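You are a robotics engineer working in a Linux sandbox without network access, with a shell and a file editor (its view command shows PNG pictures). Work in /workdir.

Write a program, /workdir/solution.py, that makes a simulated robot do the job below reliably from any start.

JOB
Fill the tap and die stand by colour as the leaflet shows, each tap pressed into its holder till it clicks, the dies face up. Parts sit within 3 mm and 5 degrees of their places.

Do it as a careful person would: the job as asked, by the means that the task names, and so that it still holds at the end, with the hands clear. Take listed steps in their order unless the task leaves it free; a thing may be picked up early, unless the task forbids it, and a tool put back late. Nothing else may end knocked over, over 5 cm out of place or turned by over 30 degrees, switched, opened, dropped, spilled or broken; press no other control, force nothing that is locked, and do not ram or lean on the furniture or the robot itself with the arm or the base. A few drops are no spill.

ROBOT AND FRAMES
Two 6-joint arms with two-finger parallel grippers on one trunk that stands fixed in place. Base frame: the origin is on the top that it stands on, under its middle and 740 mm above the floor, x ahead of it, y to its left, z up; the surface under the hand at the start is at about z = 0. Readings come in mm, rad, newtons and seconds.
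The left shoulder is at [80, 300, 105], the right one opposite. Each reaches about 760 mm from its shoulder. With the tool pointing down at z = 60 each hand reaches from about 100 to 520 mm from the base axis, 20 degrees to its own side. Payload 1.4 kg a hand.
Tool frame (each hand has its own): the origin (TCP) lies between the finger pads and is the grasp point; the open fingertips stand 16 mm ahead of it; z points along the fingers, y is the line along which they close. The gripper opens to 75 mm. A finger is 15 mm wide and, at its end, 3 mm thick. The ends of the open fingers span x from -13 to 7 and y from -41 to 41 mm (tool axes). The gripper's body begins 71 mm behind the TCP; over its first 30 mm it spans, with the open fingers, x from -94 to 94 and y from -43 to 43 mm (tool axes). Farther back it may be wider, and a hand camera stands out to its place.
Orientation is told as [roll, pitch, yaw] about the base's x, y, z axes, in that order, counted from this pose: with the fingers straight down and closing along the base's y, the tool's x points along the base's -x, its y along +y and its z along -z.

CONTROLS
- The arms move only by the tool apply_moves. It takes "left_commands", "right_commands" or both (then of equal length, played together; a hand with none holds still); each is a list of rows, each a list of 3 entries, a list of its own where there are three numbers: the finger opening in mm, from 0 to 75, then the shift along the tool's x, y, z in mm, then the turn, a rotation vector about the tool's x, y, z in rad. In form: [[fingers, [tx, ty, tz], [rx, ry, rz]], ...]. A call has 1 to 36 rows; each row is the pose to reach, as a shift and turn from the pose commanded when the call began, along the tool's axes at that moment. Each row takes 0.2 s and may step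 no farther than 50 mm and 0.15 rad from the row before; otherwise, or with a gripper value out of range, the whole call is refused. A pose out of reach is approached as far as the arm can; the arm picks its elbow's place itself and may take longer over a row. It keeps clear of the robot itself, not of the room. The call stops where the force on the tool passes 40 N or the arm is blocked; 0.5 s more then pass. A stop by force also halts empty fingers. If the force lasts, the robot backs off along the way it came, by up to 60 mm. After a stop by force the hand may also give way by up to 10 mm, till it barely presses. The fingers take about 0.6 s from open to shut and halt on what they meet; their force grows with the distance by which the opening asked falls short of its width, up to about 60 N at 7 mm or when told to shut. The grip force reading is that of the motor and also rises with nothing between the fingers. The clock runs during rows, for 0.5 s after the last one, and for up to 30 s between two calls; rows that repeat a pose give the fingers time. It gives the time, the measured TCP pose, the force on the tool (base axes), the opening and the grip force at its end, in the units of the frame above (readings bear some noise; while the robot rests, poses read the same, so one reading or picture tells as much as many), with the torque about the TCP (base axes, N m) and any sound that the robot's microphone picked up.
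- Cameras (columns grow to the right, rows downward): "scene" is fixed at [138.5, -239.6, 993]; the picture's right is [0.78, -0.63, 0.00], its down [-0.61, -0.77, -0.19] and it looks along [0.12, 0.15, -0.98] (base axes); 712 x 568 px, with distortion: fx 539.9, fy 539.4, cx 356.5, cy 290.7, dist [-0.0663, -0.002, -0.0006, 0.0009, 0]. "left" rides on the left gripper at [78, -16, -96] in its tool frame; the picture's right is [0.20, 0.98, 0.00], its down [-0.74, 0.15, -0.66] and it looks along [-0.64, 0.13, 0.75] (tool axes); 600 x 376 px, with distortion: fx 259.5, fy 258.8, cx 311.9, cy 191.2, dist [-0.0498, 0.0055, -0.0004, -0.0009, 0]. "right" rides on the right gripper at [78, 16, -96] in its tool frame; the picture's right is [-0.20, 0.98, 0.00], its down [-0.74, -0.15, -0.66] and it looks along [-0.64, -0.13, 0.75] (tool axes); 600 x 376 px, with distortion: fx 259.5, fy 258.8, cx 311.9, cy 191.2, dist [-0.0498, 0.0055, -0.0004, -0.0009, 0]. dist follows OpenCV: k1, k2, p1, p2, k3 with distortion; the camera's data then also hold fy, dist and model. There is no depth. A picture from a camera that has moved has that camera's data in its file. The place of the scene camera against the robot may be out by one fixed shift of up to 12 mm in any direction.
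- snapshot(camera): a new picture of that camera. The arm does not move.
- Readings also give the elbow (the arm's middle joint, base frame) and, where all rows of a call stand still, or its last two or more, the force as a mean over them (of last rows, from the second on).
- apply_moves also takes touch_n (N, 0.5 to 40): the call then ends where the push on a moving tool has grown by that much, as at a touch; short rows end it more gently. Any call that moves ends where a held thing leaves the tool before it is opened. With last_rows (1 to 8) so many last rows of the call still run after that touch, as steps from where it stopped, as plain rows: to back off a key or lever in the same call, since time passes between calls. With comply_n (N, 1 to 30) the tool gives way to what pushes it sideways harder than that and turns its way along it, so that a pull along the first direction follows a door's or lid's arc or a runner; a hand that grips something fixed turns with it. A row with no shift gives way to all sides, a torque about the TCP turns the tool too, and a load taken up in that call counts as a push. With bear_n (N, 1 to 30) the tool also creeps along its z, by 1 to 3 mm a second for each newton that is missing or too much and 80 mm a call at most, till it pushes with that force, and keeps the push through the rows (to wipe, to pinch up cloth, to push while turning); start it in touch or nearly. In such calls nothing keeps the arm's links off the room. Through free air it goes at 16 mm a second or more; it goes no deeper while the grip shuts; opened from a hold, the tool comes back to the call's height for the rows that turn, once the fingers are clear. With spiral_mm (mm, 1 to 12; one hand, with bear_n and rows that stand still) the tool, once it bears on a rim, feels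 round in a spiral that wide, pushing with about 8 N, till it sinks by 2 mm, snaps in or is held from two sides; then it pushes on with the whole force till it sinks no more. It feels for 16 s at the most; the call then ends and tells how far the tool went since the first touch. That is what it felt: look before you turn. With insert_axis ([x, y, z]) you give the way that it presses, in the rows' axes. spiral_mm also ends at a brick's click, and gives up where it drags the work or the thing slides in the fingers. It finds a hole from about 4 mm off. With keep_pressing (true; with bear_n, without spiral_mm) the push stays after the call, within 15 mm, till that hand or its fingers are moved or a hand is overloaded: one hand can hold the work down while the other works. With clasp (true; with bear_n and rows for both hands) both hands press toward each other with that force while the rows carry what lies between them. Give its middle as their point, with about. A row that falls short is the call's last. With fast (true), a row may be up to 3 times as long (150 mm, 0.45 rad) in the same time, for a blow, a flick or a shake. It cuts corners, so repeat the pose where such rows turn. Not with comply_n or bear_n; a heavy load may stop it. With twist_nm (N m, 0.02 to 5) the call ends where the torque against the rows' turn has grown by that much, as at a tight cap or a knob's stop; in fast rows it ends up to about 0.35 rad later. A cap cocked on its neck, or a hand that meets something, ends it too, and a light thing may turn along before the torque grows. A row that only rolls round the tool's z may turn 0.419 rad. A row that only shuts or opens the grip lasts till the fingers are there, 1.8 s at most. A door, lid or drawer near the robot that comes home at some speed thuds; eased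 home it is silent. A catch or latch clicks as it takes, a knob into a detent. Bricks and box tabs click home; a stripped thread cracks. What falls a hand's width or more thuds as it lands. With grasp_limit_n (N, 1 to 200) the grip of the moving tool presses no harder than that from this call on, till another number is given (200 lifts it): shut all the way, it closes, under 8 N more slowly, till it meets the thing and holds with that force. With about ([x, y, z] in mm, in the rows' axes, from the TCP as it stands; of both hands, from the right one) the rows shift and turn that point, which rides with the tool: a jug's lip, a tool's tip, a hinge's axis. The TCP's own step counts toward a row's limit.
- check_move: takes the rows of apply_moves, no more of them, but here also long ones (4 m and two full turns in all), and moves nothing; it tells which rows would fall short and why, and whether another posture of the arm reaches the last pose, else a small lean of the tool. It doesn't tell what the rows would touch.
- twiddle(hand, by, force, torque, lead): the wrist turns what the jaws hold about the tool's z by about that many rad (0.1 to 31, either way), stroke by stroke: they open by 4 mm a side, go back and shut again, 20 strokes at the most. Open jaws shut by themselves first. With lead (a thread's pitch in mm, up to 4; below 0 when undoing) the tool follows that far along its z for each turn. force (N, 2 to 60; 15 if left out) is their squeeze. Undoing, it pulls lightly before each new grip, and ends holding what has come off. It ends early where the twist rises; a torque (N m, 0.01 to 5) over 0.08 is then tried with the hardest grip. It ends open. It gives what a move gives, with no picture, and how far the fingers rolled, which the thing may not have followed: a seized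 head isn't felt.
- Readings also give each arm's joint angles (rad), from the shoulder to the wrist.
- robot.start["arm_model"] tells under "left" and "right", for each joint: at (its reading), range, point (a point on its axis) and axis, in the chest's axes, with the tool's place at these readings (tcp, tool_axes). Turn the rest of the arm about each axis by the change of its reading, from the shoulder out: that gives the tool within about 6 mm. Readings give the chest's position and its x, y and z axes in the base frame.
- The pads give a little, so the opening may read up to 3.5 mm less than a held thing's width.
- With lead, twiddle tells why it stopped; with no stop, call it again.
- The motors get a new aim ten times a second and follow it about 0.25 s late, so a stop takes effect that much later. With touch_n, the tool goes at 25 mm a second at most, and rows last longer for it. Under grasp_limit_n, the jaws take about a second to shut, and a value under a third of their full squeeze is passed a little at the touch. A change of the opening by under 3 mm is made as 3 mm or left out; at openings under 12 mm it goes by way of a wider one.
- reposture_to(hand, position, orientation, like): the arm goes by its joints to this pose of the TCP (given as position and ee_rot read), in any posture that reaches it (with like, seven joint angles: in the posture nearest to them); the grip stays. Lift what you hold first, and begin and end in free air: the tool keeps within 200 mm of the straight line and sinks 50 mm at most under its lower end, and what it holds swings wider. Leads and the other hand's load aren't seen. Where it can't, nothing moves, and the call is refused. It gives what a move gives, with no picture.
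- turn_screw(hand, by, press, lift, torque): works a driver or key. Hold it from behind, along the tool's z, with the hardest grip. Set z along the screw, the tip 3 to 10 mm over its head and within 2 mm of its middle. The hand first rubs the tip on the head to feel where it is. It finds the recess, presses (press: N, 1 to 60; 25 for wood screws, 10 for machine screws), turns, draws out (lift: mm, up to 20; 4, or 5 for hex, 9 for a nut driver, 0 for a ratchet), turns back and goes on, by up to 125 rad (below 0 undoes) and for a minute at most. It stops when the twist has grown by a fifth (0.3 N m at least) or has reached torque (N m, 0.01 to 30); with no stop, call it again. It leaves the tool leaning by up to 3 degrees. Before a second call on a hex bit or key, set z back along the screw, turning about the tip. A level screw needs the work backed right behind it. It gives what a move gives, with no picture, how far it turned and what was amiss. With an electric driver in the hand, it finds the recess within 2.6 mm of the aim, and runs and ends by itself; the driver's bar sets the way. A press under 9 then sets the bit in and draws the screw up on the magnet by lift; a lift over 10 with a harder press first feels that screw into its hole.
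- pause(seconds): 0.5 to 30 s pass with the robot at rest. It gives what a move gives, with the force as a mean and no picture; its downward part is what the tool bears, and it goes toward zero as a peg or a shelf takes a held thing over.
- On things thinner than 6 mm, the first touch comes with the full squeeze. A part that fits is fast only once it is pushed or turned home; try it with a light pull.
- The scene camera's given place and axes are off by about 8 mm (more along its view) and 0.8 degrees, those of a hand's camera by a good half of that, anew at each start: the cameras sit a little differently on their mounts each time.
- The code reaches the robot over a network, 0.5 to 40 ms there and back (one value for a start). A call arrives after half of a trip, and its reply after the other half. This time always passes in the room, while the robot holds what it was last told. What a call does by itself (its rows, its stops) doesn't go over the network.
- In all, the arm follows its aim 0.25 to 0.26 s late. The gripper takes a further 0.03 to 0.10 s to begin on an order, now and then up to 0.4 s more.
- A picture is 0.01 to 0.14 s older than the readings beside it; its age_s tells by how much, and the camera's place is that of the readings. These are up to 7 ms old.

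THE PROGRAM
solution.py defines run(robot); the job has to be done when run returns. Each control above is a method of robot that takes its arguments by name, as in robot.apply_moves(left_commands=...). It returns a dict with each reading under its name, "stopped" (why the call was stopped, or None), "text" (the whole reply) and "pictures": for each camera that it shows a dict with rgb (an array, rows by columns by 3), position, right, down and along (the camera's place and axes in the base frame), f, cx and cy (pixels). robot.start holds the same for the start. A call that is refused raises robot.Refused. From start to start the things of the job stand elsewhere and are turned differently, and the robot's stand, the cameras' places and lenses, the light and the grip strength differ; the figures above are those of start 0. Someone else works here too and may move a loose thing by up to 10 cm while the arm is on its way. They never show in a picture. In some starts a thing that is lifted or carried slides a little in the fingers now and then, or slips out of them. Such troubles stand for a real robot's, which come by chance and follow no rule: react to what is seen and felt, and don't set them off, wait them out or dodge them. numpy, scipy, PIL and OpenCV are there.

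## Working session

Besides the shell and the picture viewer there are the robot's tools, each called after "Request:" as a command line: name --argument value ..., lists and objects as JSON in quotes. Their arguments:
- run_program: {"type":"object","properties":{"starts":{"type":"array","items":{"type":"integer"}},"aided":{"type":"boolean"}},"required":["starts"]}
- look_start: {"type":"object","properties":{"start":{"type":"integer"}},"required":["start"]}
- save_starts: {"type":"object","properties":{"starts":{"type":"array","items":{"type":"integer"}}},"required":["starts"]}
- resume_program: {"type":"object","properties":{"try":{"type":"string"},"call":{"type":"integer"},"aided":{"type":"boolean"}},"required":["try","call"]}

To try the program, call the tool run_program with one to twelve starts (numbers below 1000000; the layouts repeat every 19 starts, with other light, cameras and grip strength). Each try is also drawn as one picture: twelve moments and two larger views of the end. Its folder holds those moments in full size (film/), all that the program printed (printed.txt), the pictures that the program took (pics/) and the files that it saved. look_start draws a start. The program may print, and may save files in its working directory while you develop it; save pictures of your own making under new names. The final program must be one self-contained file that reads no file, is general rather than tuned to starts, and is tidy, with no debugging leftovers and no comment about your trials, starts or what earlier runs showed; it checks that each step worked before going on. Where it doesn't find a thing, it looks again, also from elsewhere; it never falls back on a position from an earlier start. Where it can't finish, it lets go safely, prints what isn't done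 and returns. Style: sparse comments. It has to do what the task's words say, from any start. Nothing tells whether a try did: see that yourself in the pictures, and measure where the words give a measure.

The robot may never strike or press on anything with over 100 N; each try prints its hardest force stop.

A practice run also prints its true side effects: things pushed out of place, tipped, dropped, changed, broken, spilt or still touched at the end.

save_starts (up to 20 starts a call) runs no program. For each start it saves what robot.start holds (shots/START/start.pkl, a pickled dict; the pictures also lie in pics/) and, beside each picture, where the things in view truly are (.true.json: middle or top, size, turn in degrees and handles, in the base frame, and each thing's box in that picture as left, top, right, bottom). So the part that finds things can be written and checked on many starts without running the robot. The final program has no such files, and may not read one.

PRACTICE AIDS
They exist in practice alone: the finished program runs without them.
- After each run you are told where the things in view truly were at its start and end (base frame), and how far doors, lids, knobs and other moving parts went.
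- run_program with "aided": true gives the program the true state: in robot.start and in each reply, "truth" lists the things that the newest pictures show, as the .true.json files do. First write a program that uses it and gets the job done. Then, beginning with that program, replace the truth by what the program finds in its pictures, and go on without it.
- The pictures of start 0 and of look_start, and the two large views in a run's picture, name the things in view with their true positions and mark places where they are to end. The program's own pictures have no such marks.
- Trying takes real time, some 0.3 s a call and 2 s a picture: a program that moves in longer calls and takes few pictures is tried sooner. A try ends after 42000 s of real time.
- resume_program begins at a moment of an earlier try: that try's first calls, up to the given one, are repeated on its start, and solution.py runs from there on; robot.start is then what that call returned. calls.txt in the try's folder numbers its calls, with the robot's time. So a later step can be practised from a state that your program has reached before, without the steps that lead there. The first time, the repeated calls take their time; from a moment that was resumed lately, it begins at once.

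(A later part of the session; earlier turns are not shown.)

```bash
cd /workdir && export OMP_NUM_THREADS=1 OPENBLAS_NUM_THREADS=1 && python3 dev/final.py && wc -l tmp/final.py && cat dev/e20.py && cat dev/mk.sh && diff -r tmp/src_v11 src | head -500
```

```text
undefined set()
unused defs []
unused imports []
unused attrs set()
unused const RED
unused const BLUE
unused local likeness {'view', 'T'}
unused local bite {'tilt', 'T'}
unused local bite {'tilt'}
unused local outline {'eye'}
lines 2311 longest [130, 130, 130, 131, 131, 131, 131, 132, 132, 134, 135, 136] over 140: 0
2311 tmp/final.py


def true_now(shape):
    c, k = shape.name.split(); name = c + {'die': ' banded die', 'holder': ' tap holder', 'tap': ' ringed tap'}[k]
    for _, _, r in REC.log[::-1]:
        for t in r.get('truth') or []:
            if t['name'] == name: return np.array(t['centre'], float)


def resumed(job):
    b = job.bench; survey = b.survey
    def again():
        del b.survey
        survey()
        for s in b.shapes:
            c = true_now(s)
            if c is not None and norm(c - at(b.home(s), UP * s.height / 2)) < 12:
                b.things[s] = Thing(s, b.home(s)); job.done.add(s)
            elif c is not None and c[2] < s.height / 2 - 2:
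                b.things.pop(s, None); b.last_seen[s] = c + 30; job.fallen.add(s)
        if b.rack is None or not any(s in b.things and s not in job.done for s in b.shapes[8:]): b.rack = flat(370, 7)
        b.explain()
        return True
    b.survey = again
    job.work()


def tight_lie(job, s, rng):
    b, pl = job.bench, job.planner; balls = np.array(cover(s))
    for _ in range(4000):
        p = at(b.stand.T, (rng.uniform(-130, 130), rng.uniform(-220, 290), 0))
        T = s.laid(p[0], p[1], 0, rng.uniform(0, 2 * np.pi), s.sags[0]); P = at(T, balls[:, :3])
        if 1 < (b.room(P, s) - balls[:, 3]).min() < 5 and (b.ground.distance(P) - balls[:, 3]).min() > 5:
            pl.known = {}
            if all(m.cost > 45 for a in b.arms for m in pl.grasps(a, s, T)): yield T


def release_in_tight_spot(job, s, rng):
    b, pl = job.bench, job.planner
    for lie in itertools.islice(tight_lie(job, s, rng), 40):
        target = shifted(lie, UP * (24 if isinstance(s, Tap) else 18))
        move = pl.direct(s, b.things[s].T, target, 50)
        if move.arm: break
    else: return say('TEST no tight lie')
    say('TEST release', s.name, at(lie, UP * s.height / 2), round(np.degrees(np.arctan2(lie[1, 2], lie[0, 2]))))
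    job.pick(s, move); arm = job.arm; G = pl.placing(arm, *job.held, target)[1]
    job.travel(arm, shifted(G, UP * 14)); arm.slide(G); held = job.held[1]
    job.lose(); job.withdraw(arm, opening(s, held) - 4)
    return True


def rescue(job, s):
    b = job.bench
    for attempt in range(6):
        try:
            if s not in b.things and not job.search(s): return say('TEST not found')
            b.explain(); save_state(job); move = job.planner.choose(s)
            if not move.arm: return say('TEST no grasp')
            if not move.waist:
                say('TEST free again'); truth(s); return True
            say('TEST', s.name, move.arm.side, describe(move.grasp), round(move.cost, 1), move.target[:3, 3], 'CRAMPED %d lean %d skew %d' % (move.waist, np.degrees(np.arcsin(move.grasp[2, 1])), np.degrees(np.arcsin(np.clip(move.held[1, 2], -1, 1)))))
            job.pick(s, move); job.put(move.target); say('TEST laid', at(b.things[s].T, UP * s.height / 2)); b.look(job.arm); truth(s)
            if job.planner.choose(s).arm and norm((true_now(s) - at(b.things[s].T, UP * s.height / 2))[:2]) > 8: b.forget(s)
        except Snag as snag:
            say('SNAG', snag); truth(s); job.recover()
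            if job.held: job.abandon()


def trials(job):
    b = job.bench; b.survey(); rng = np.random.default_rng(int(abs(REC.start['left_position'][0]) * 1000) + SEED)
    for s in b.shapes[:4]: job.fill(s, 40)
    for group, n in ((b.shapes[4:8], NH), (b.shapes[8:], NT)):
        chosen = rng.choice(4, n, replace=False)
        for s in group:
            if s.colour in chosen and s in b.things:
                for k in range(REPEAT):
                    try:
                        if not release_in_tight_spot(job, s, rng) or not rescue(job, s): break
                    except Snag as snag:
                        say('SNAG', snag); job.recover()
                        if job.held: job.abandon()
                        break
            if not isinstance(s, Tap) or b.shapes[4 + s.colour] in job.done and s.colour <= max(chosen, default=-1): job.fill(s, np.inf)


SEED, NH, NT, REPEAT = 0, 1, 2, 2
def run(robot):
    global REC
    REC = Recorder(robot)
    try:
        if robot.start['clock'] > 1:
            REC.start = dict(robot.start, pictures={c: REC.snapshot(camera=c)['pictures'][c] for c in ('left', 'right')})
            REC.start.setdefault('arm_model', pickle.load(open('/workdir/shots/0/start.pkl', 'rb'))['arm_model'])
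            Bench.LOOKOUTS = tuple((a, r, z + 30 * (r > 200), *rest) for a, r, z, *rest in Bench.LOOKOUTS)
        job = Job(REC)
        with contextlib.suppress(Snag): (resumed if robot.start['clock'] > 1 else trials)(job)
        job.finish()
    except Exception: say(traceback.format_exc()); print(traceback.format_exc()[-400:])
    finish()
#!/bin/sh
cd /workdir; cat src/[a-z]_*.py "$@" > solution.py; python3 -c "import ast;ast.parse(open('solution.py').read())"; wc -l solution.py
diff -r tmp/src_v11/b_vision.py src/b_vision.py
202,207c202,208
<     def grasp(self, T, R):
<         """The tool's pose, turned by R, that takes the part at T."""
<         tilt = np.arctan2(-R[2, 0], -R[2, 2])
<         waist, bite = self.bite(T, tilt)
<         p = at(T, UP * (self.height / 2 if endwise(R.T @ T[:3, :3]) else waist))
<         return pose(R, np.r_[p[:2], max(p[2] - bite, 1.0) + toe(tilt)] - R @ PAD)
---
>     def grasp(self, T, R, waist=None):
>         """The tool's pose, turned by R, that takes the part at T by its usual waist or by another."""
>         tilt, held = np.arctan2(-R[2, 0], -R[2, 2]), R.T @ T[:3, :3]
>         usual, bite = self.bite(T, tilt)
>         p = at(T, UP * (self.height / 2 if endwise(held) else waist or usual))
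>         floor = Stand.height * (self.lowest(T) > 20) + abs(R[2, 1]) * (self.radius + 8)
>         return pose(R, p + unit(UP - R[:, 1] * R[2, 1]) * (toe(tilt) - min(bite, p[2] - floor - 1)) - R @ PAD)
211c212,217
<         return self.height + 16 * norm(held[::2, 2]) if endwise(held) else 2 * self.radius
---
>         return self.height + 16 * norm(held[::2, 2]) if endwise(held) else 2 * self.radius + 16 * abs(held[1, 2])
> 
>     def holds(self):
>         """All ways to take it when it lies: the waist, the hand's turn from its axis and lean about it, and a cost."""
>         square = [(self.mark, 0, lean, 20 * lean ** 2) for lean in np.linspace(-0.42, 0.42, 5)] + [(self.mark, np.pi / 2, 0, 2)]
>         return square + [(self.mark, turn + skew, 0, 10) for turn in (0, np.pi / 2) for skew in (-0.35, 0.35)]
316a323,331
> 
>     def span(self, held):
>         on_shank = at(inv(held), PAD)[2] < self.height - 45
>         return 2 * (self.slim if on_shank else self.radius)
> 
>     def holds(self):
>         leans = np.linspace(-1, 1, 5) * (self.slim - 3) / (self.radius + 8)
>         waists = np.linspace(7, self.height - 8, 9)
>         return [(waist, 0, lean, 12 * (2 * waist / self.height - 1) ** 4 + 80 * lean ** 2) for waist in waists for lean in leans]
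diff -r tmp/src_v11/f_plan.py src/f_plan.py
8,9c8,9
<     def __init__(self, cost, arm, grasp, held, target):
<         self.cost, self.arm, self.grasp, self.held, self.target = cost, arm, grasp, held, target
---
>     def __init__(self, cost, arm=None, grasp=None, held=None, waist=None, target=None):
>         self.cost, self.arm, self.grasp, self.held, self.waist, self.target = cost, arm, grasp, held, waist, target
12,13c12,13
< def opening(shape, held):
<     return shape.span(held) + 18
---
> def opening(shape, held, cramped=False):
>     return shape.span(held) + (10 if cramped else 18)
93a94,110
>     def obscured(self, shape, T, eyes):
>         """From 0 to 1, how badly each eye sees the paint of a lying part: end on, or past something."""
>         mark = at(T, UP * shape.mark)
>         rays = unit(eyes - mark)
>         room = self.bench.room(mark + rays[:, None] * np.arange(shape.slim + 6, 150, 7)[:, None], shape).min(1)
>         return np.maximum(ramp(np.abs(rays @ T[:3, 2]), 0.8, 0.97), ramp(room, 5, 0))
> 
>     def cheapest_pose(self, arm, shape, T, poses, cramped=False):
>         """The cost and the number of the best of some tool poses at a part."""
>         onto, gap = "stand" if self.bench.on_stand(T[:3, 3]) else "table", opening(shape, inv(poses[0]) @ T, cramped)
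>         costs = self.costs(arm, [self.line(shape, T, G) for G in poses], gap, [shape], onto)
>         eyes = np.array([(backed(G, back) @ arm.mount)[:3, 3] for G in poses for back in (0, 30)])
>         costs += (14 * self.obscured(shape, T, eyes) if cramped else self.hidden(shape, T, eyes)).reshape(-1, 2).sum(1)
>         for G in self.failed:
>             costs += [40 * np.exp(-norm(rotvec(G[:3, :3].T @ H[:3, :3])) / 0.2 - norm((G - H)[:3, 3]) / 20) for H in poses]
>         return costs.min(), costs.argmin()
> 
96d112
<         onto = "stand" if self.bench.on_stand(T[:3, 3]) else "table"
99,105c115,116
<             poses = [tool_pose(yaw) for yaw in yaws]
<             costs = self.costs(arm, [self.line(shape, T, G) for G in poses], opening(shape, inv(poses[0]) @ T), [shape], onto)
<             eyes = np.array([(backed(G, back) @ arm.mount)[:3, 3] for G in poses for back in (0, 30)])
<             costs += self.hidden(shape, T, eyes).reshape(-1, 2).sum(1)
<             for G in self.failed:
<                 costs += [40 * np.exp(-norm(rotvec(G[:3, :3].T @ H[:3, :3])) / 0.2 - norm((G - H)[:3, 3]) / 20) for H in poses]
<             return costs.min(), yaws[costs.argmin()]
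---
>             cost, best = self.cheapest_pose(arm, shape, T, [tool_pose(yaw) for yaw in yaws])
>             return cost, yaws[best]
122c133
<                 if turn and not (isinstance(shape, Holder) and lying(T) and sum(cost < 12 for cost, _ in found) < 6):
---
>                 if turn and not (isinstance(shape, Holder) and lying(T) and sum(move.cost < 12 for move in found) < 6):
127,128c138,149
<                         found.append((cost + 2 * (tilt - 0.2) ** 2, G))
<         return sorted(self.known[key], key=lambda g: g[0])
---
>                         found.append(Move(cost + 2 * (tilt - 0.2) ** 2, arm, G, inv(G) @ T))
>         return sorted(self.known[key], key=lambda move: move.cost)
> 
>     def cramped_grasps(self, arm, shape, T):
>         """The best grasps with barely opened fingers, for a part that lies in a tight spot."""
>         heading, found = np.arctan2(T[1, 2], T[0, 2]), []
>         for waist, turn, lean, extra in shape.holds():
>             poses = [shape.grasp(T, rot(UP * (heading + turn)) @ rot([lean, 0, 0]) @ tool_rot(yaw, tilt), waist)
>                      for yaw in (0, np.pi) for tilt in np.radians(range(-42, 43, 12))]
>             cost, best = self.cheapest_pose(arm, shape, T, poses, True)
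>             found.append(Move(cost + extra + 10, arm, poses[best], inv(poses[best]) @ T, waist))
>         return sorted(found, key=lambda move: move.cost)[:4]
134c155
<         if upright(target) and (abs(tilt) > 1.15 or endwise(held)):
---
>         if upright(target) and abs(tilt) > 1.15 or endwise(held) and not lying(target):
138c159
<         lean = (np.clip(tilt, -0.65, 0.8) - tilt) * (not on_stand and (upright(target) or isinstance(shape, Die)))
---
>         lean = (np.clip(tilt, -0.65, 0.8) - tilt) * (not on_stand and not endwise(held) and (upright(target) or isinstance(shape, Die)))
150c171
<         best = Move(limit, None, None, None, target)
---
>         best = Move(limit)
153,155c174,176
<                 for cost, G in self.grasps(arm, shape, T):
<                     if cost < best.cost:
<                         cost += self.placing(arm, shape, inv(G) @ T, target)[0]
---
>                 for move in self.grasps(arm, shape, T):
>                     if move.cost < best.cost and (lying(target) or not move.waist):
>                         cost = move.cost + self.placing(arm, shape, move.held, target)[0]
157c178
<                             best = Move(cost, arm, G, inv(G) @ T, target)
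---
>                             best = Move(cost, arm, move.grasp, move.held, move.waist, target)
159a181,183
>     def room(self, P, shape):
>         return np.minimum(self.bench.ground.distance(P * (1, 1, 0) + 20 * UP), self.bench.room(P, shape))
> 
162d185
<         bench = self.bench
164,165c187,188
<         room = np.minimum(bench.ground.distance(P), bench.room(P, shape))
<         reach = np.array([norm(P[:, :2] - arm.chain.base) for arm in bench.arms])
---
>         room = self.room(P, shape)
>         reach = np.array([norm(P[:, :2] - arm.chain.base) for arm in self.bench.arms])
172a196,200
>     def lies(self, shape, spots, count, sags):
>         """Poses on its side at some spots, with a number of headings each, in which both ends of a part have room."""
>         poses = [shape.laid(*spot[:3, 3], yaw, sag) for spot in spots for yaw in np.arange(count) * 2 * np.pi / count for sag in sags]
>         return [T for T in poses if self.room(at(T, [UP * 0, UP * shape.height]), shape).min() > shape.slim + 4]
> 
175c203
<         best = Move(np.inf, None, None, None, None)
---
>         best = Move(np.inf)
193c221
<                 lies = [shape.laid(*spot[:3, 3], yaw, shape.sags[0]) for spot in spots for yaw in np.arange(12) * np.pi / 6]
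---
>                 lies = self.lies(shape, spots, 12, shape.sags[:1])
197a226,227
>                 for arm in self.bench.arms * int(lying(T)):
>                     self.known[arm.side, T.tobytes()] = self.grasps(arm, shape, T) + self.cramped_grasps(arm, shape, T)
213,214c243,244
<         lies = [shape.laid(*spot[:3, 3], yaw, sag) for spot in spots for yaw in np.arange(6) * np.pi / 3 for sag in shape.sags]
<         return min(spots + lies, key=lambda T: self.placing(arm, shape, held, T)[0] - 100 * T[2, 2], default=None)
---
>         poses = spots + self.lies(shape, spots, 6, shape.sags)
>         return min(poses, key=lambda T: self.placing(arm, shape, held, T)[0] - 100 * T[2, 2], default=None)
diff -r tmp/src_v11/g_job.py src/g_job.py
55,56c55,56
<     def glance(self, point, turns=(0, 20, -20, 45, -45), distances=(270, 330), far_arm=False):
<         """A picture of a point from above, as a list that is empty where no hand gets to see it."""
---
>     def glance(self, point, turns=(0, 20, -20, 45, -45), distances=(270, 330), far_arm=False, part=None):
>         """A picture of a point, or of a lying part there, as a list that is empty where no hand gets to see it."""
61c61,62
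<             if self.visit(arm, self.planner.vantages(arm, point, *options)):
---
>             poses = self.planner.vantages(arm, point, *options)
>             if self.visit(arm, (T for T in poses if not part or self.planner.obscured(*part, (T @ arm.mount)[None, :3, 3]) < 0.7)):
76,77c77,78
<                 mark = at(T, UP * shape.mark)
<                 close = [view for turns in self.SIDES for view in self.glance(mark, turns, (200, 250, 310))]
---
>                 mark, part = at(T, UP * shape.mark), (shape, T) if lying(T) and isinstance(shape, Tap) else None
>                 close = [view for turns in self.SIDES for view in self.glance(mark, turns, (200, 250, 310), part=part)]
250c251
<         arm.opening = opening(shape, move.held)
---
>         arm.opening = gap = opening(shape, move.held, bool(move.waist))
269c270
<             self.withdraw(arm, shape, move.held)
---
>             self.withdraw(arm, gap)
271c272
<         # The fingers have centred the part and set it square.
---
>         # The fingers have centred the part and, unless they took it askew, set it square.
274c275,276
<         R = turn_onto(held[:3, 2], held[:3, 2] * free) @ held[:3, :3]
---
>         askew = move.waist and angle(held[:3, 2], held[:3, 2] * free) > 12
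>         R = held[:3, :3] if askew else turn_onto(held[:3, 2], held[:3, 2] * free) @ held[:3, :3]
290c292
<             return shape.grasp(T, rot(UP * rotvec(R)[2]) @ move.grasp[:3, :3])
---
>             return shape.grasp(T, rot(UP * rotvec(R)[2]) @ move.grasp[:3, :3], move.waist)
291a294,298
>         if move.waist:
>             # In a tight spot, the fingers are lined up before they go down past its edges.
>             above = backed(grasp(), 32)
>             arm.slide(above)
>             arm.settle(PAD, at(above, PAD), 1.0, 3.0, above[:3, 2])
308c315
<         if lying(T) and at(grasp(), PAD)[2] < 10:
---
>         if lying(T) and (isinstance(shape, Tap) or at(grasp(), PAD)[2] < 10):
312c319,320
<         if not -4.5 - 2 * (shape.radius - shape.slim) * lying(T) < arm.gap - shape.span(move.held) < 2:
---
>         under, over = (11, 6) if lying(T) else (4.5, 2)
>         if arm.gap < 3 or not -under < arm.gap - shape.span(move.held) < over:
316c324
<     def withdraw(self, arm, shape, held):
---
>     def withdraw(self, arm, gap):
318c326
<         arm.grip(opening(shape, held))
---
>         arm.grip(gap)
353c361
<         self.withdraw(arm, shape, held)
---
>         self.withdraw(arm, opening(shape, held))
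490c498
<             self.withdraw(arm, shape, held)
---
>             self.withdraw(arm, opening(shape, held))
508c516
<                     say(shape.name, move.arm.side, describe(move.grasp), round(move.cost, 1), move.target[:3, 3])  #D
---
>                     say(shape.name, move.arm.side, describe(move.grasp), round(move.cost, 1), move.target[:3, 3], move.waist and 'CRAMPED %d lean %d skew %d' % (move.waist, np.degrees(np.arcsin(move.grasp[2, 1])), np.degrees(np.arcsin(np.clip(move.held[1, 2], -1, 1)))))  #D
```

```bash
cd /workdir && sh dev/mk.sh dev/rec.py dev/e20.py && cat src/g_job.py
```

```text
2508 solution.py


# ---------------------------------------------------------------- the job

class Job:
    # Aims at a seat, ahead of and beside the camera's view, to be tried in turn.
    OFFSETS = ((0, 0), (0, 0), (-1.5, 0), (1.5, 0), (0, 1.5), (0, -1.5), (-3, 0), (3, 0))
    SIDES = (40, 25, 55, 10), (-40, -25, -55, -10), (0, 12, -12)

    def __init__(self, robot):
        self.bench = Bench(robot)
        self.planner = Planner(self.bench)
        self.arm = self.held = self.witness = None
        self.done, self.clicked, self.fallen = set(), set(), set()
        self.troubles, self.aims = {}, dict.fromkeys(self.bench.shapes, 0)

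    def other(self, arm):
        return self.bench.arms[arm is self.bench.arms[0]]

    def travel(self, arm, T):
        goal = arm.chain.ik(T)
        corners = None if goal is None else self.planner.route(arm, goal, arm.gap, self.held if arm is self.arm else None)
        if corners is None:
            raise Snag("no clear way")
        arm.run(corners)

    def park(self, arm):
        if norm(arm.parking[:3, 3] - arm.T[:3, 3]) > 30:
            with contextlib.suppress(Snag):
                self.travel(arm, arm.parking)

    def visit(self, arm, poses):
        """Takes an empty hand to the first of some poses that it can get to."""
        for T in itertools.islice(poses, 3):
            corners = self.planner.route(arm, arm.chain.ik(T), 75)
            if corners is not None:
                arm.opening = 75
                arm.run(corners)
                return True
        return False

    # ------------------------------------------------------------ seeing

    def spot(self, arm, shape, reach):
        """The fit of a part round its known place in a new picture; the place follows it."""
        bench = self.bench
        view, T = bench.look(arm), bench.things[shape].T
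        fit = bench.match(view, shape, T, reach, bench.leeway(shape, T))
        say("  spot", round(fit.support, 2), round(fit.count), fit.T[:3, 3] - T[:3, 3])  #D
        show(view, [(shape, fit.T)], "spot")  #D
        if bench.sure(fit) and norm(fit.T[:2, 3] - T[:2, 3]) > 5:
            bench.things[shape] = Thing(shape, shifted(fit.T, UP * (T[2, 3] - fit.T[2, 3])))
        return fit

    def glance(self, point, turns=(0, 20, -20, 45, -45), distances=(270, 330), far_arm=False, part=None):
        """A picture of a point, or of a lying part there, as a list that is empty where no hand gets to see it."""
        arms = sorted(self.bench.arms, key=lambda arm: norm(point[:2] - arm.chain.base))[far_arm:]
        usual, cramped = ((65, 55, 75, 45), distances, turns), ((75, 90, 105), (200, 160), np.multiply(turns, 2))
        for options, arm in [(usual, arm) for arm in arms] + [(cramped, arms[0])]:
            self.park(self.other(arm))
            poses = self.planner.vantages(arm, point, *options)
            if self.visit(arm, (T for T in poses if not part or self.planner.obscured(*part, (T @ arm.mount)[None, :3, 3]) < 0.7)):
                return [self.bench.look(arm)]
        return []

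    def search(self, shape):
        """Looks for a part round the place where it was last, then over the whole bench; any sign of it gets a closer look."""
        bench, views, checked = self.bench, [], []
        near = bench.last_seen.get(shape, bench.stand.T[:3, 3]) * (1, 1, 0)
        grid = np.mgrid[90:600:160, -600:450:170, 0:1].reshape(3, -1).T.astype(float)
        points = sorted(grid[bench.ground.near_bare(grid)], key=lambda p: norm(p - near))
        for i, (point, far_arm) in enumerate([(near, False), (near, True)] + [(p, far) for far in (False, True) for p in points]):
            new = self.glance(point, far_arm=far_arm) + ([bench.picture()] if i % 4 == 1 else [])
            views = (views + new)[-3:]
            merit, T = bench.locate(views, shape) if new else (0, None)
            if merit > 0.12 and sum(norm(T[:2, 3] - p) < 15 for p in checked) < 2:
                mark, part = at(T, UP * shape.mark), (shape, T) if lying(T) and isinstance(shape, Tap) else None
                close = [view for turns in self.SIDES for view in self.glance(mark, turns, (200, 250, 310), part=part)]
                if close:
                    checked.append(T[:2, 3])
                    merit, T = bench.locate(close, shape, T)
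                # Right beside an arm's base there may be no closer look to be had.
                if merit > 0.2 and (close or any(norm(mark[:2] - arm.chain.base) < 170 for arm in bench.arms)):
                    self.note(shape, bench.rested(close or views, shape, T), close + views)
                    return True
        return False

    def note(self, shape, T, views):
        """Takes in where a lost part is: it may be in its place after all, or have moved along with the rack."""
        bench = self.bench
        say("  found", at(T, UP * shape.height / 2), round(angle(T[:3, 2], UP)))  #D
        truth(shape)  #D
        for view in views[:3]: show(view, [(shape, T)], "found")  #D
        T = shape.turned_over(T) if isinstance(shape, Die) and T[2, 2] < 0 else T
        bench.things[shape] = thing = Thing(shape, T)
        if upright(T) and norm((T - bench.home(shape))[:3, 3]) < 2.5 and (shape in self.clicked or not isinstance(shape, Tap)):
            self.verify(views[0].source, shape)
        elif upright(T) and isinstance(shape, Tap) and not bench.on_stand(T[:3, 3]):
            loose = [tap for tap in bench.shapes[8:] if tap in bench.things and not bench.on_stand(bench.things[tap].T[:3, 3])]
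            bench.find_rack(views, loose)
        bench.things.setdefault(shape, thing)

    def read_face(self, die):
        """Notes which way up a die lies after a fall: only its face is engraved."""
        bench, T, marks = self.bench, self.bench.things[die].T, []
        T = T if upright(T) else die.turned_over(T)
        for turns in self.SIDES:
            for view in self.glance(at(T, UP * die.height), turns, (180, 220, 270)):
                fit = bench.match(view, die, T, 8, bench.leeway(die, T))
                if bench.sure(fit) and fit.shown > 0.7:
                    marks.append(die.lettering(view, fit.T))
                say("  face", round(fit.support, 2), round(fit.shown, 2), round(view.scale(T[:3, 3]), 1), "%.3f" % die.lettering(view, fit.T).max())  #D
                show(view, [(die, fit.T)], "face")  #D
        say("  FACE", die.name, "%.3f" % np.mean(marks, 0).max() if marks else None)  #D
        truth(die)  #D
        if marks and np.mean(marks, 0).max() > 0.045:
            self.fallen.discard(die)
            bench.things[die] = Thing(die, T)
        elif marks:
            self.done.discard(die)
            bench.things[die] = Thing(die, die.turned_over(T))

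    def in_hand(self, view, level=False):
        """The held part's pose; it can only shift and turn in the plane of the pads."""
        arm, (shape, held) = self.arm, self.held
        G = arm.T @ pose(None, PAD)

        def fit(T, shift, turn):
            S = np.kron(np.eye(2), T[:3, :3].T) @ rigid_sensitivity(G, T[:3, 3])
            # A holder's black stub is left out, as it merges with the hole behind it.
            sleeve = [(Plinth, T @ flat(0, 0, -8))] * isinstance(shape, Holder)
            return Fit(view, shape, T, S @ np.diag(np.square([0.01, turn, 0.01, shift, 0.5, shift])) @ S.T, sleeve, (4, 3, 2))

        best = stayed = fit(arm.T @ held, 0.8, 0.012)
        if stayed.support < 0.87:
            # A tap's turn hardly shows from here; it is left to the other hand's camera.
            turns, spread = ((0,), 0.025) if level or isinstance(shape, Tap) else ((0, 0.12, -0.12, 0.25, -0.25, 0.4, -0.4), 0.08)
            turned = (G @ pose(rot([0, turn, 0])) @ inv(G) @ arm.T @ held for turn in turns)
            shifts = disc(12, 1.0)[:, [0, 2, 1]] @ G[:3, :3].T
            slid = max((fit(best_shift(view, shape, T, shifts), 3, spread) for T in turned), key=lambda f: f.count * f.support ** 2)
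            gain = 1.0 if slid.support > max(0.8, stayed.support + 0.08) else 1.15 if slid.support > 0.68 else 1.7
            if slid.support > stayed.support and slid.count > gain * stayed.count + 3 and self.bench.sure(slid):
                best = slid
        D = inv(arm.T) @ best.T  #D
        say("  in hand" if best is stayed else "  SLID", round(best.support, 2), round(best.count), D[:3, 3] - held[:3, 3], rotvec(D[:3, :3] @ held[:3, :3].T) * 1e3)  #D
        if best is not stayed:
            self.held = shape, inv(arm.T) @ best.T
        return inv(arm.T) @ best.T if self.bench.sure(best) else held

    def sight_seat(self):
        """From one picture: the middle of the seat's rim, and the held part's pose."""
        bench, arm, shape = self.bench, self.arm, self.held[0]
        view = bench.look(arm, self.held)
        held = self.in_hand(view)
        carried = [(shape, arm.T @ held)]
        fit = bench.match(view, bench.stand.shape, bench.stand.T, 0, [0.005] * 3 + [2, 2, 1.5], bench.others(None) + carried)
        stand = fit.T if fit.support > 0.6 and fit.count > 15 else bench.stand.T
        rim = at(stand, shape.place + UP * shape.depth)
        items = [(bench.stand.shape, stand)]  #D
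        say("  stand", round(fit.support, 2), round(fit.count), rim - at(bench.stand.T, shape.place + UP * shape.depth))  #D
        if isinstance(shape, Tap):
            holder = bench.shapes[4 + shape.colour]
            seat = stand @ flat(*holder.place)
            fit = bench.match(view, holder, seat, 0, (0.01, 0.01, 0.01, 0.8, 0.8, 0.4), bench.others(holder) + carried)
            say("  holder", round(fit.support, 2), round(fit.count), at(fit.T, UP * holder.height) - rim)  #D
            seat = fit.T if bench.sure(fit) else seat
            items.append((holder, seat))  #D
            rim = at(seat, UP * holder.height)
            if self.witness:
                held = self.second_sight(holder, seat, held, view.eye)
        show(view, [(shape, arm.T @ held)] + items, "seat")  #D
        compare(shape, arm.T @ held, rim)  #D
        return rim, held

    def second_sight(self, holder, seat, held, eye):
        """The other hand's camera tells what the carrying hand's cannot: how far away the tap is from it, and how it leans."""
        bench, shape, T = self.bench, self.held[0], self.arm.T @ held
        view = bench.picture(self.witness)
        fit = bench.match(view, holder, seat, 6, (0.003, 0.003, 0.003, 3, 3, 2), bench.others(holder) + [(shape, T)])
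        say("  witness holder", round(fit.support, 2), round(fit.count), fit.T[:3, 3] - seat[:3, 3])  #D
        if fit.support < 0.45 or fit.count < 15:
            return held
        view.T = shifted(view.T, seat[:3, 3] - fit.T[:3, 3])
        ring, others = UP * shape.ring, bench.others(shape)
        ray, across = unit(at(T, ring) - eye), self.arm.T[:3, 1]

        def turned(turn):
            start = pose(rot(across * turn), at(T, ring)) @ shifted(T, -at(T, ring))
            axes = start[:3, :3].T @ np.c_[ray, across]
            S = np.c_[np.r_[0, 0, 0, 3 * axes[:, 0]], 0.02 * np.r_[axes[:, 1], cross(ring, axes[:, 1])]]
            start = best_shift(view, shape, start, np.linspace(-9, 9, 19)[:, None] * ray, others)
            fit = Fit(view, shape, start, S @ S.T + np.diag(np.square([0.002] * 3 + [0.1, 0.1, 0.6])), others, (3, 2, 2))
            return fit.support - 0.06 * bool(turn) - 0.1 * abs(turn), fit

        fit = max(map(turned, [0] + [s * turn for turn in np.arange(0.08, 0.4, 0.04) for s in (1, -1)]), key=lambda f: f[0])[1]
        say("  witness tap", round(fit.support, 2), round(fit.count), fit.T[:3, 3] - T[:3, 3], round(angle(fit.T[:3, 2], T[:3, 2]), 1))  #D
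        show(view, [(shape, fit.T), (holder, seat)], "witness")  #D
        if fit.support < 0.5 or fit.count < 10:
            return held
        shift = ray * ((at(fit.T, ring) - at(T, ring)) @ ray)
        self.held = shape, inv(self.arm.T) @ shifted(fit.T, at(T, ring) + shift - at(fit.T, ring))
        return self.held[1]

    def seated(self, view, shape):
        """Whether a picture shows a part in its place; None where it cannot tell."""
        bench = self.bench
        fit = bench.match(view, bench.stand.shape, bench.stand.T, 0, [0.005] * 3 + [2, 2, 1.5])
        home = (fit.T if fit.support > 0.6 and fit.count > 15 else bench.stand.T) @ flat(*shape.place)
        lean = 0.05 if isinstance(shape, Die) else 0.015
        fit = bench.match(view, shape, home, 3, (lean, lean, 0.005, 1.5, 1.5, 1.5))
        aside, tilt = norm(cross(fit.T[:3, 3] - home[:3, 3], unit(view.eye - home[:3, 3]))), angle(fit.T[:3, 2], home[:3, 2])
        say("  seated?", shape.name, round(fit.support, 2), round(fit.count), round(fit.shown, 2), round(aside, 1), round(tilt, 1))  #D
        show(view, [(shape, fit.T)], "seated")  #D
        if fit.shown < 0.3:
            return None
        return bool(fit.support > 0.45 and aside < (3 if isinstance(shape, Tap) else 2.2) and tilt < 3.2)

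    def verify(self, arm, shape):
        """Whether a part sits in its place; a doubtful picture is outvoted by two others."""
        votes = [self.seated(self.bench.look(arm), shape)]
        for turns in ((0, 20, -20), (45, -45, 30, -30, 0)):
            if votes == [True] or votes.count(False) == 2:
                break
            middle = at(self.bench.home(shape), UP * shape.height / 2)
            if self.visit(arm, self.planner.vantages(arm, middle, (45, 55, 38), (180, 220, 270), turns)):
                votes.append(self.seated(self.bench.look(arm), shape))
        if votes.count(True) > votes.count(False):
            self.done.add(shape)
            self.bench.things[shape] = Thing(shape, self.bench.home(shape))
        else:
            self.done.discard(shape)
            self.bench.forget(shape)

    def inspect(self):
        """Looks the filled stand over, and goes close to any part that does not show in its place."""
        bench, unseen = self.bench, set(self.done)
        arm = min(bench.arms, key=lambda arm: norm(bench.stand.T[:2, 3] - arm.chain.base))
        self.park(self.other(arm))
        for y in (70, -70):
            if self.visit(arm, self.planner.vantages(arm, at(bench.stand.T, (20, y, 40)), (42, 50, 58), (230, 270, 310))):
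                view = bench.look(arm)
                unseen = {shape for shape in unseen if not self.seated(view, shape)}
        for shape in sorted(unseen, key=bench.shapes.index):
            self.verify(arm, shape)

    # ------------------------------------------------------------ handling

    def pick(self, shape, move):
        bench, arm = self.bench, move.arm
        self.park(self.other(arm))
        arm.opening = gap = opening(shape, move.held, bool(move.waist))
        try:
            self.travel(arm, backed(move.grasp, Planner.APPROACH))
        except Snag:
            self.planner.failed.append(move.grasp)
            raise
        fit = self.spot(arm, shape, 20)
        off = norm((move.grasp @ move.held - fit.T)[:2, 3])
        # A faint fit will do where it bears out the known place.
        seen = bench.sure(fit) or off < 4 and fit.support > 0.3 and fit.count > 12
        if not seen:
            bench.forget(shape)
            self.planner.failed.append(move.grasp)
        if not seen or off > 8:
            raise Snag("the part is not where it was")
        try:
            T = self.close_on(shape, move, fit.T)
        except Snag:
            self.planner.failed.append(move.grasp)
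            self.withdraw(arm, gap)
            raise
        # The fingers have centred the part and, unless they took it askew, set it square.
        held = inv(arm.T) @ T
        point, free = (UP * shape.height / 2, (0, 1, 0)) if endwise(held) else (at(inv(held), PAD) * UP, (1, 0, 1))
        askew = move.waist and angle(held[:3, 2], held[:3, 2] * free) > 12
        R = held[:3, :3] if askew else turn_onto(held[:3, 2], held[:3, 2] * free) @ held[:3, :3]
        self.arm, self.held = arm, (shape, pose(R, at(held, point) * (1, 0, 1) - R @ point))
        bench.forget(shape)
        view = bench.look(arm, self.held)
        self.held = shape, self.in_hand(view, abs(T[2, 2]) > 0.99)
        show(view, [(shape, arm.T @ self.held[1])], "gripped")  #D
        arm.load, arm.clicked = (shape.weight, at(self.held[1], UP * shape.height / 2)), False
        arm.doubt = np.maximum(arm.doubt, 0.4)
        arm.slide(shifted(arm.T, UP * self.planner.lift(shape, T)), 8)

    def close_on(self, shape, move, T):
        """Brings the fingers round a part by sight and shuts them; gives the part's pose as last seen."""
        arm, planned = move.arm, move.grasp @ move.held

        def grasp():
            R = turn_onto(planned[:3, 2], T[:3, 2]) if lying(T) else np.eye(3)
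            return shape.grasp(T, rot(UP * rotvec(R)[2]) @ move.grasp[:3, :3], move.waist)

        if move.waist:
            # In a tight spot, the fingers are lined up before they go down past its edges.
            above = backed(grasp(), 32)
            arm.slide(above)
            arm.settle(PAD, at(above, PAD), 1.0, 3.0, above[:3, 2])
        for turn, back in enumerate((14, 0, 0, 0)):
            if turn < 2:
                arm.slide(backed(grasp(), back))
            if not back:
                arm.settle(PAD, at(grasp(), PAD), 1.6, 1.3)
            fit = self.spot(arm, shape, 6)
            if fit.support < 0.2 < fit.shown:
                self.bench.forget(shape)
                raise Snag("the part is not where it was")
            T = fit.T if self.bench.sure(fit) else T
            miss = at(grasp(), PAD) - at(arm.T, PAD)
            say("  at grasp", miss)  #D
            if not back and norm(miss[:2]) < 2.6 + 0.4 * turn and abs(miss[2]) < 1.6 + 0.4 * turn:
                break
        else:
            raise Snag("the fingers do not get round the part")
        if lying(T) and (isinstance(shape, Tap) or at(grasp(), PAD)[2] < 10):
            arm.dip(PAD, at(grasp(), PAD)[2] - 3)
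        arm.grip(0)
        say("  gap", arm.gap, arm.reply[arm.side + "_gripper_force"])  #D
        under, over = (11, 6) if lying(T) else (4.5, 2)
        if arm.gap < 3 or not -under < arm.gap - shape.span(move.held) < over:
            raise Snag("the grasp missed")
        return T

    def withdraw(self, arm, gap):
        arm.follow([arm.q], free=False)
        arm.grip(gap)
        arm.doubt = np.maximum(arm.doubt, 0.4)
        arm.slide(backed(arm.T, Planner.APPROACH))

    def put(self, target):
        """Carries the held part to a target and lets go; tells whether it should now be in its place."""
        bench, arm, shape, home = self.bench, self.arm, self.held[0], False

        def placing():
            cost, G = self.planner.placing(arm, *self.held, target)
            if not np.isfinite(cost):
                raise Snag("no way to set the part down")
            return G

        self.travel(arm, shifted(placing(), UP * self.planner.lift(shape, target)))
        if bench.on_stand(target[:3, 3]):
            try:
                home = self.insert()
            except Snag:
                home = isinstance(shape, Tap) and arm.clicked
                if not home:
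                    raise
        else:
            held = self.held[1]
            self.in_hand(bench.look(arm, self.held))
            if self.held[1] is not held:
                self.travel(arm, shifted(placing(), UP * Planner.HOVER))
            foot = self.held[1][:3, 3]
            arm.slide(shifted(arm.T, target[:3, 3] + 6 * UP - at(arm.T, foot)))
            for z in (2, 6):
                arm.dip(foot, target[2, 3] - z)
            target = shifted(target, (at(arm.T, foot) - target[:3, 3]) * (1, 1, 0))
        held, self.held, arm.load = self.held[1], None, None
        self.clicked = self.clicked | {shape} if arm.clicked else self.clicked - {shape}
        bench.things[shape] = Thing(shape, target)
        self.withdraw(arm, opening(shape, held))
        return home

    def levelled(self, held, p):
        """The tool's pose, turned as little as need be, that holds the part upright with its foot at p."""
        R = turn_onto(self.arm.T[:3, :3] @ held[:3, 2], UP) @ self.arm.T[:3, :3]
        return pose(R, p - R @ held[:3, 3])

    def align(self, offset):
        """Brings the part's foot just over its seat, by sight."""
        arm = self.arm
        for turn in range(6):
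            rim, held = self.sight_seat()
            foot = held[:3, 3]
            along = arm.descent(foot)
            goal = rim + offset + 4.5 * along
            miss, tilt = goal - at(arm.T, foot), angle((arm.T @ held)[:3, 2], UP)
            aside = norm(miss - along * miss[2])
            say("  miss", miss - along * miss[2], miss[2], "tilt", round(tilt, 1))  #D
            if tilt > 6:
                raise Snag("the part has turned in the fingers")
            if aside < 0.6 + 0.2 * turn and abs(miss[2]) < 3.5 and tilt < 2.5:
                return rim, held
            if norm(miss) > 6 or tilt > 2:
                arm.slide(self.levelled(held, goal + UP))
            arm.settle(foot, goal, 0.5, 2.5, along)
        raise Snag("the part cannot be brought over its seat")

    def call_witness(self):
        """Brings the other hand's camera to see the held tap from the side."""
        other, own = self.other(self.arm), unit((self.arm.T @ self.arm.mount)[:2, 2])
        poses = self.planner.vantages(other, self.bench.home(self.held[0])[:3, 3] + UP * 45, (38, 48, 30), (250, 300, 370, 450))
        if self.visit(other, (T for T in poses if abs(unit((T @ other.mount)[:2, 2]) @ own) < 0.8)):
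            self.witness = other

    def dismiss_witness(self):
        self.witness = None
        self.park(self.other(self.arm))

    def insert(self):
        """Sets the held part into its seat; tells whether it is home, which a tap held aslant is not yet."""
        arm, shape = self.arm, self.held[0]
        ahead = unit((arm.T @ arm.mount)[:3, 2] * (1, 1, 0))
        for attempt in range(len(self.OFFSETS)):
            if isinstance(shape, Tap) and not self.witness:
                self.call_witness()
            forward, sideways = self.OFFSETS[self.aims[shape] % len(self.OFFSETS)]
            self.aims[shape] += 1
            rim, held = self.align((forward * ahead + sideways * cross(UP, ahead)) * (0.6 if isinstance(shape, Die) else 1))
            foot = held[:3, 3]
            if isinstance(shape, Die):
                if self.nest(rim, held, attempt >= 2):
                    return True
            elif self.enter(rim, foot) and self.sink(rim, held):
                if isinstance(shape, Holder) or held[2, 2] > -0.8:
                    return isinstance(shape, Holder) or arm.clicked
                if self.click(foot):
                    return True
            arm.follow([arm.q], free=False)
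            arm.slide(shifted(arm.T, UP * (rim[2] + 7 - at(arm.T, foot)[2])))
        raise Snag("the part does not go in")

    def nest(self, rim, held, anyway):
        """Lowers a die till it is felt to be in its pocket; where the fingertips would hide that, only till it touches."""
        arm, foot = self.arm, held[:3, 3]
        room = at(arm.T, PAD)[2] - toe(np.arctan2(-held[0, 2], -held[2, 2])) - at(arm.T, foot)[2]
        for z in (-5, -9, -12):
            arm.dip(foot, rim[2] + z)
            off = at(arm.T, foot) - rim
            say("  lower", z, off, room)  #D
            if off[2] < 1 and (anyway or room < 3.2) or z < -5 and off[2] < -2.2:
                return True
            if norm(off[:2]) > 3.5:
                break
        return False

    def enter(self, rim, foot):
        """Lowers a holder or tap, and tells whether it went past the rim."""
        arm = self.arm
        for z in (-5, -9, -12):
            arm.dip(foot, rim[2] + z)
            say("  lower", z, at(arm.T, foot) - rim)  #D
            if z < -5 and at(arm.T, foot)[2] < rim[2] - 4.5:
                return True
        arm.press(foot, 0, 7)
        say("  nudge", at(arm.T, foot) - rim)  #D
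        return at(arm.T, foot)[2] < rim[2] - 5.5

    def sink(self, rim, held):
        """Leads a holder or tap down its hole, and tells whether it got deep enough."""
        arm, foot = self.arm, held[:3, 3]
        self.dismiss_witness()
        for depth in (12, 19, 24, 24):
            arm.slide(self.levelled(held, rim - UP * depth), 4, free=False)
            say("  sink", depth, at(arm.T, foot) - rim, arm.reply[arm.side + "_force"], arm.clicked)  #D
            if depth > 20 and at(arm.T, foot)[2] < rim[2] - 16:
                return True
        return arm.clicked

    def click(self, point):
        """Presses ever harder until the tap is heard to click."""
        arm, force = self.arm, 0
        while force < 36 and not arm.clicked:
            arm.press(point, force, max(force + 4.4, 10))
            force = max(force + 4.4, 10)
            say("  press", force, at(arm.T, point), arm.reply[arm.side + "_force"], arm.clicked)  #D
        if force:
            arm.press(point, force, 0)
        self.in_hand(self.bench.picture(arm))  #D
        return arm.clicked

    # ------------------------------------------------------------ the order of work

    def lose(self):
        shape, held = self.held
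        self.bench.last_seen[shape] = at(self.arm.T, held[:3, 3])
        self.fallen.add(shape)
        self.held = self.witness = self.arm.load = None

    def recover(self):
        """Notes a part that has slipped out, or lifts a held one out of contact."""
        arm = self.arm
        if self.held and arm.gap < 3:
            self.lose()
        elif self.held:
            self.dismiss_witness()
            with contextlib.suppress(Snag):
                arm.slide(shifted(arm.T, UP * np.clip(70 - at(arm.T, self.held[1][:3, 3])[2], 0, 25)), 8)

    def abandon(self):
        """Lowers the held part straight down and lets go of it."""
        arm, (shape, held) = self.arm, self.held
        with contextlib.suppress(Snag):
            T = arm.T @ held
            arm.slide(shifted(arm.T, UP * min(Stand.height * self.bench.on_stand(T[:3, 3]) - shape.lowest(T), 0)), 6, free=False)
        self.lose()
        with contextlib.suppress(Snag):
            self.withdraw(arm, opening(shape, held))

    def fill(self, shape, dearest):
        """Brings one part to its place in as many moves as it takes, unless the next move costs too much."""
        bench, move, target, snags = self.bench, None, None, 0
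        for attempt in itertools.count():
            try:
                if not self.held:
                    if shape not in bench.things and not self.search(shape):
                        return
                    if isinstance(shape, Die) and shape in self.fallen and not lying(bench.things[shape].T):
                        self.read_face(shape)
                    if shape in self.done or attempt > 12:
                        return
                    bench.explain()
                    move = self.planner.choose(shape)
                    if move.cost >= dearest:
                        return
                    say(shape.name, move.arm.side, describe(move.grasp), round(move.cost, 1), move.target[:3, 3], move.waist and 'CRAMPED %d lean %d skew %d' % (move.waist, np.degrees(np.arcsin(move.grasp[2, 1])), np.degrees(np.arcsin(np.clip(move.held[1, 2], -1, 1)))))  #D
                    target, snags = move.target, 0
                    self.pick(shape, move)
                elif snags > 2:
                    target = self.planner.spare(self.arm, *self.held) if snags < 5 else None
                if target is None:
                    self.planner.failed.append(move.grasp)
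                    self.abandon()
                elif self.put(target):
                    truth(shape)  #D
                    self.verify(self.arm, shape)
            except Snag as snag:
                say("SNAG", snag)  #D
                truth(shape)  #D
                snags, self.troubles[shape] = snags + 1, f" ({snag})"
                self.recover()

    def work(self):
        bench = self.bench
        if not any(bench.survey() for _ in range(2)):
            return
        dies, holders, taps = bench.shapes[:4], bench.shapes[4:8], bench.shapes[8:]
        for _ in range(2):
            # Awkward parts wait for the others of their step, and get a further try before the next step begins.
            for shapes, dearest in itertools.product((dies, holders, taps), (12, np.inf, np.inf)):
                for shape in shapes:
                    if shape not in self.done and (shape not in taps or holders[shape.colour] in self.done):
                        save_state(self)  #D
                        self.fill(shape, dearest)
            self.inspect()
            if len(self.done) == len(bench.shapes):
                return

    def finish(self):
        """Lets go of anything still held, and takes both hands clear."""
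        if self.held:
            self.abandon()
        for arm in self.bench.arms * 2 if self.bench.stand else ():
            self.park(arm)
        left = [shape.name + self.troubles.get(shape, "") for shape in self.bench.shapes if shape not in self.done]
        print("Not done: " + ", ".join(left) if left else "All dies, holders and taps are in place.")


def run(robot):
    job = Job(robot)
    try:
        with contextlib.suppress(Snag):
            job.work()
    finally:
        job.finish()
```

Request:
run_program --starts '[503,504]' --aided true

```text
start 503: the program ran to its end; ended at 1232 s after 685 calls; force stops 0; side effects: none; picture: runs/052_start503/film.png
truly, at the start (base frame, mm): yellow tap holder middle [331.0, -399.0, 23.0], turned 94.0 degrees; yellow banded die middle [495.0, 239.0, 6.0], turned -157.0 degrees; red tap holder middle [484.0, -196.0, 23.0], turned -39.0 degrees; red banded die middle [388.0, 130.0, 7.0], turned 88.0 degrees; green tap holder middle [226.0, -376.0, 23.0], turned 49.0 degrees; green banded die middle [457.0, 151.0, 9.0], turned -87.0 degrees; blue tap holder middle [493.0, -388.0, 23.0], turned -32.0 degrees; blue banded die middle [211.0, 180.0, 11.0], turned 167.0 degrees; yellow ringed tap middle [370.0, 62.0, 49.0], turned -87.0 degrees; red ringed tap middle [240.0, 55.0, 54.0], turned -87.0 degrees; green ringed tap middle [435.0, 66.0, 61.0], turned -87.0 degrees; blue ringed tap middle [305.0, 58.0, 64.0], turned -87.0 degrees; knurled nut middle [357.0, 388.0, 86.0], turned -90.0 degrees; scrap tray middle [357.0, 261.0, 15.0], turned -90.0 degrees; chaser middle [381.0, 409.0, 45.0], turned -45.0 degrees; chaser middle [333.0, 409.0, 45.0], turned -135.0 degrees
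truly, at the end (base frame, mm): yellow tap holder middle [406.0, -50.0, 29.0], turned -23.0 degrees; yellow banded die middle [347.0, -50.0, 27.0], turned 149.0 degrees; red tap holder middle [407.0, -115.0, 29.0], turned 36.0 degrees; red banded die middle [347.0, -116.0, 29.0], turned 23.0 degrees; green tap holder middle [407.0, -182.0, 29.0], turned 3.0 degrees; green banded die middle [347.0, -182.0, 31.0], turned -170.0 degrees; blue tap holder middle [407.0, -254.0, 29.0], turned 108.0 degrees; blue banded die middle [347.0, -254.0, 33.0], turned 45.0 degrees; yellow ringed tap middle [406.0, -50.0, 72.0], turned -87.0 degrees; red ringed tap middle [407.0, -115.0, 77.0], turned -131.0 degrees; green ringed tap middle [407.0, -182.0, 84.0], turned -112.0 degrees; blue ringed tap middle [305.0, 59.0, 64.0], turned -87.0 degrees; knurled nut middle [357.0, 388.0, 86.0], turned -90.0 degrees; pipe guide middle [357.0, 433.0, 77.0], turned -90.0 degrees; die head cover middle [357.0, 433.0, 71.0], turned -90.0 degrees; chaser middle [381.0, 409.0, 45.0], turned -45.0 degrees
Not done: blue tap
real time 1400

start 504: the program ran to its end; ended at 948 s after 581 calls; force stops 0; side effects: none; picture: runs/052_start504/film.png
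truly, at the start (base frame, mm): yellow tap holder middle [328.0, -430.0, 23.0], turned -158.0 degrees; yellow banded die middle [526.0, -21.0, 6.0], turned 164.0 degrees; red tap holder middle [585.0, -405.0, 23.0], turned -6.0 degrees; red banded die middle [299.0, 68.0, 7.0], turned -9.0 degrees; green tap holder middle [154.0, -330.0, 23.0], turned 20.0 degrees; green banded die middle [412.0, 89.0, 9.0], turned -102.0 degrees; blue tap holder middle [446.0, -428.0, 23.0], turned -121.0 degrees; blue banded die middle [211.0, 96.0, 11.0], turned 150.0 degrees; yellow ringed tap middle [402.0, 6.0, 49.0], turned -90.0 degrees; red ringed tap middle [272.0, 6.0, 54.0], turned -90.0 degrees; green ringed tap middle [467.0, 6.0, 61.0], turned -90.0 degrees; blue ringed tap middle [337.0, 6.0, 64.0], turned -90.0 degrees; knurled nut middle [357.0, 338.0, 86.0], turned -90.0 degrees; chaser middle [381.0, 359.0, 45.0], turned -45.0 degrees; pipe guide middle [357.0, 383.0, 77.0], turned -90.0 degrees; die head cover middle [357.0, 383.0, 71.0], turned -90.0 degrees
truly, at the end (base frame, mm): yellow tap holder middle [407.0, -100.0, 29.0], turned -80.0 degrees; yellow banded die middle [348.0, -100.0, 27.0], turned 129.0 degrees; red tap holder middle [407.0, -165.0, 29.0], turned 116.0 degrees; red banded die middle [347.0, -165.0, 29.0], turned -76.0 degrees; green tap holder middle [407.0, -232.0, 29.0], turned 33.0 degrees; green banded die middle [347.0, -232.0, 31.0], turned -77.0 degrees; blue tap holder middle [407.0, -304.0, 29.0], turned -55.0 degrees; blue banded die middle [347.0, -304.0, 33.0], turned 31.0 degrees; yellow ringed tap middle [407.0, -100.0, 72.0], turned -89.0 degrees; red ringed tap middle [407.0, -165.0, 77.0], turned -150.0 degrees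; green ringed tap middle [407.0, -232.0, 84.0], turned -115.0 degrees; blue ringed tap middle [407.0, -304.0, 87.0], turned -140.0 degrees; pipe guide middle [357.0, 383.0, 77.0], turned -90.0 degrees; die head cover middle [357.0, 383.0, 71.0], turned -90.0 degrees; scrap tray middle [357.0, 211.0, 15.0], turned -90.0 degrees; draining block middle [370.0, 7.0, 14.0], turned -90.0 degrees
All dies, holders and taps are in place.
real time 1043
```

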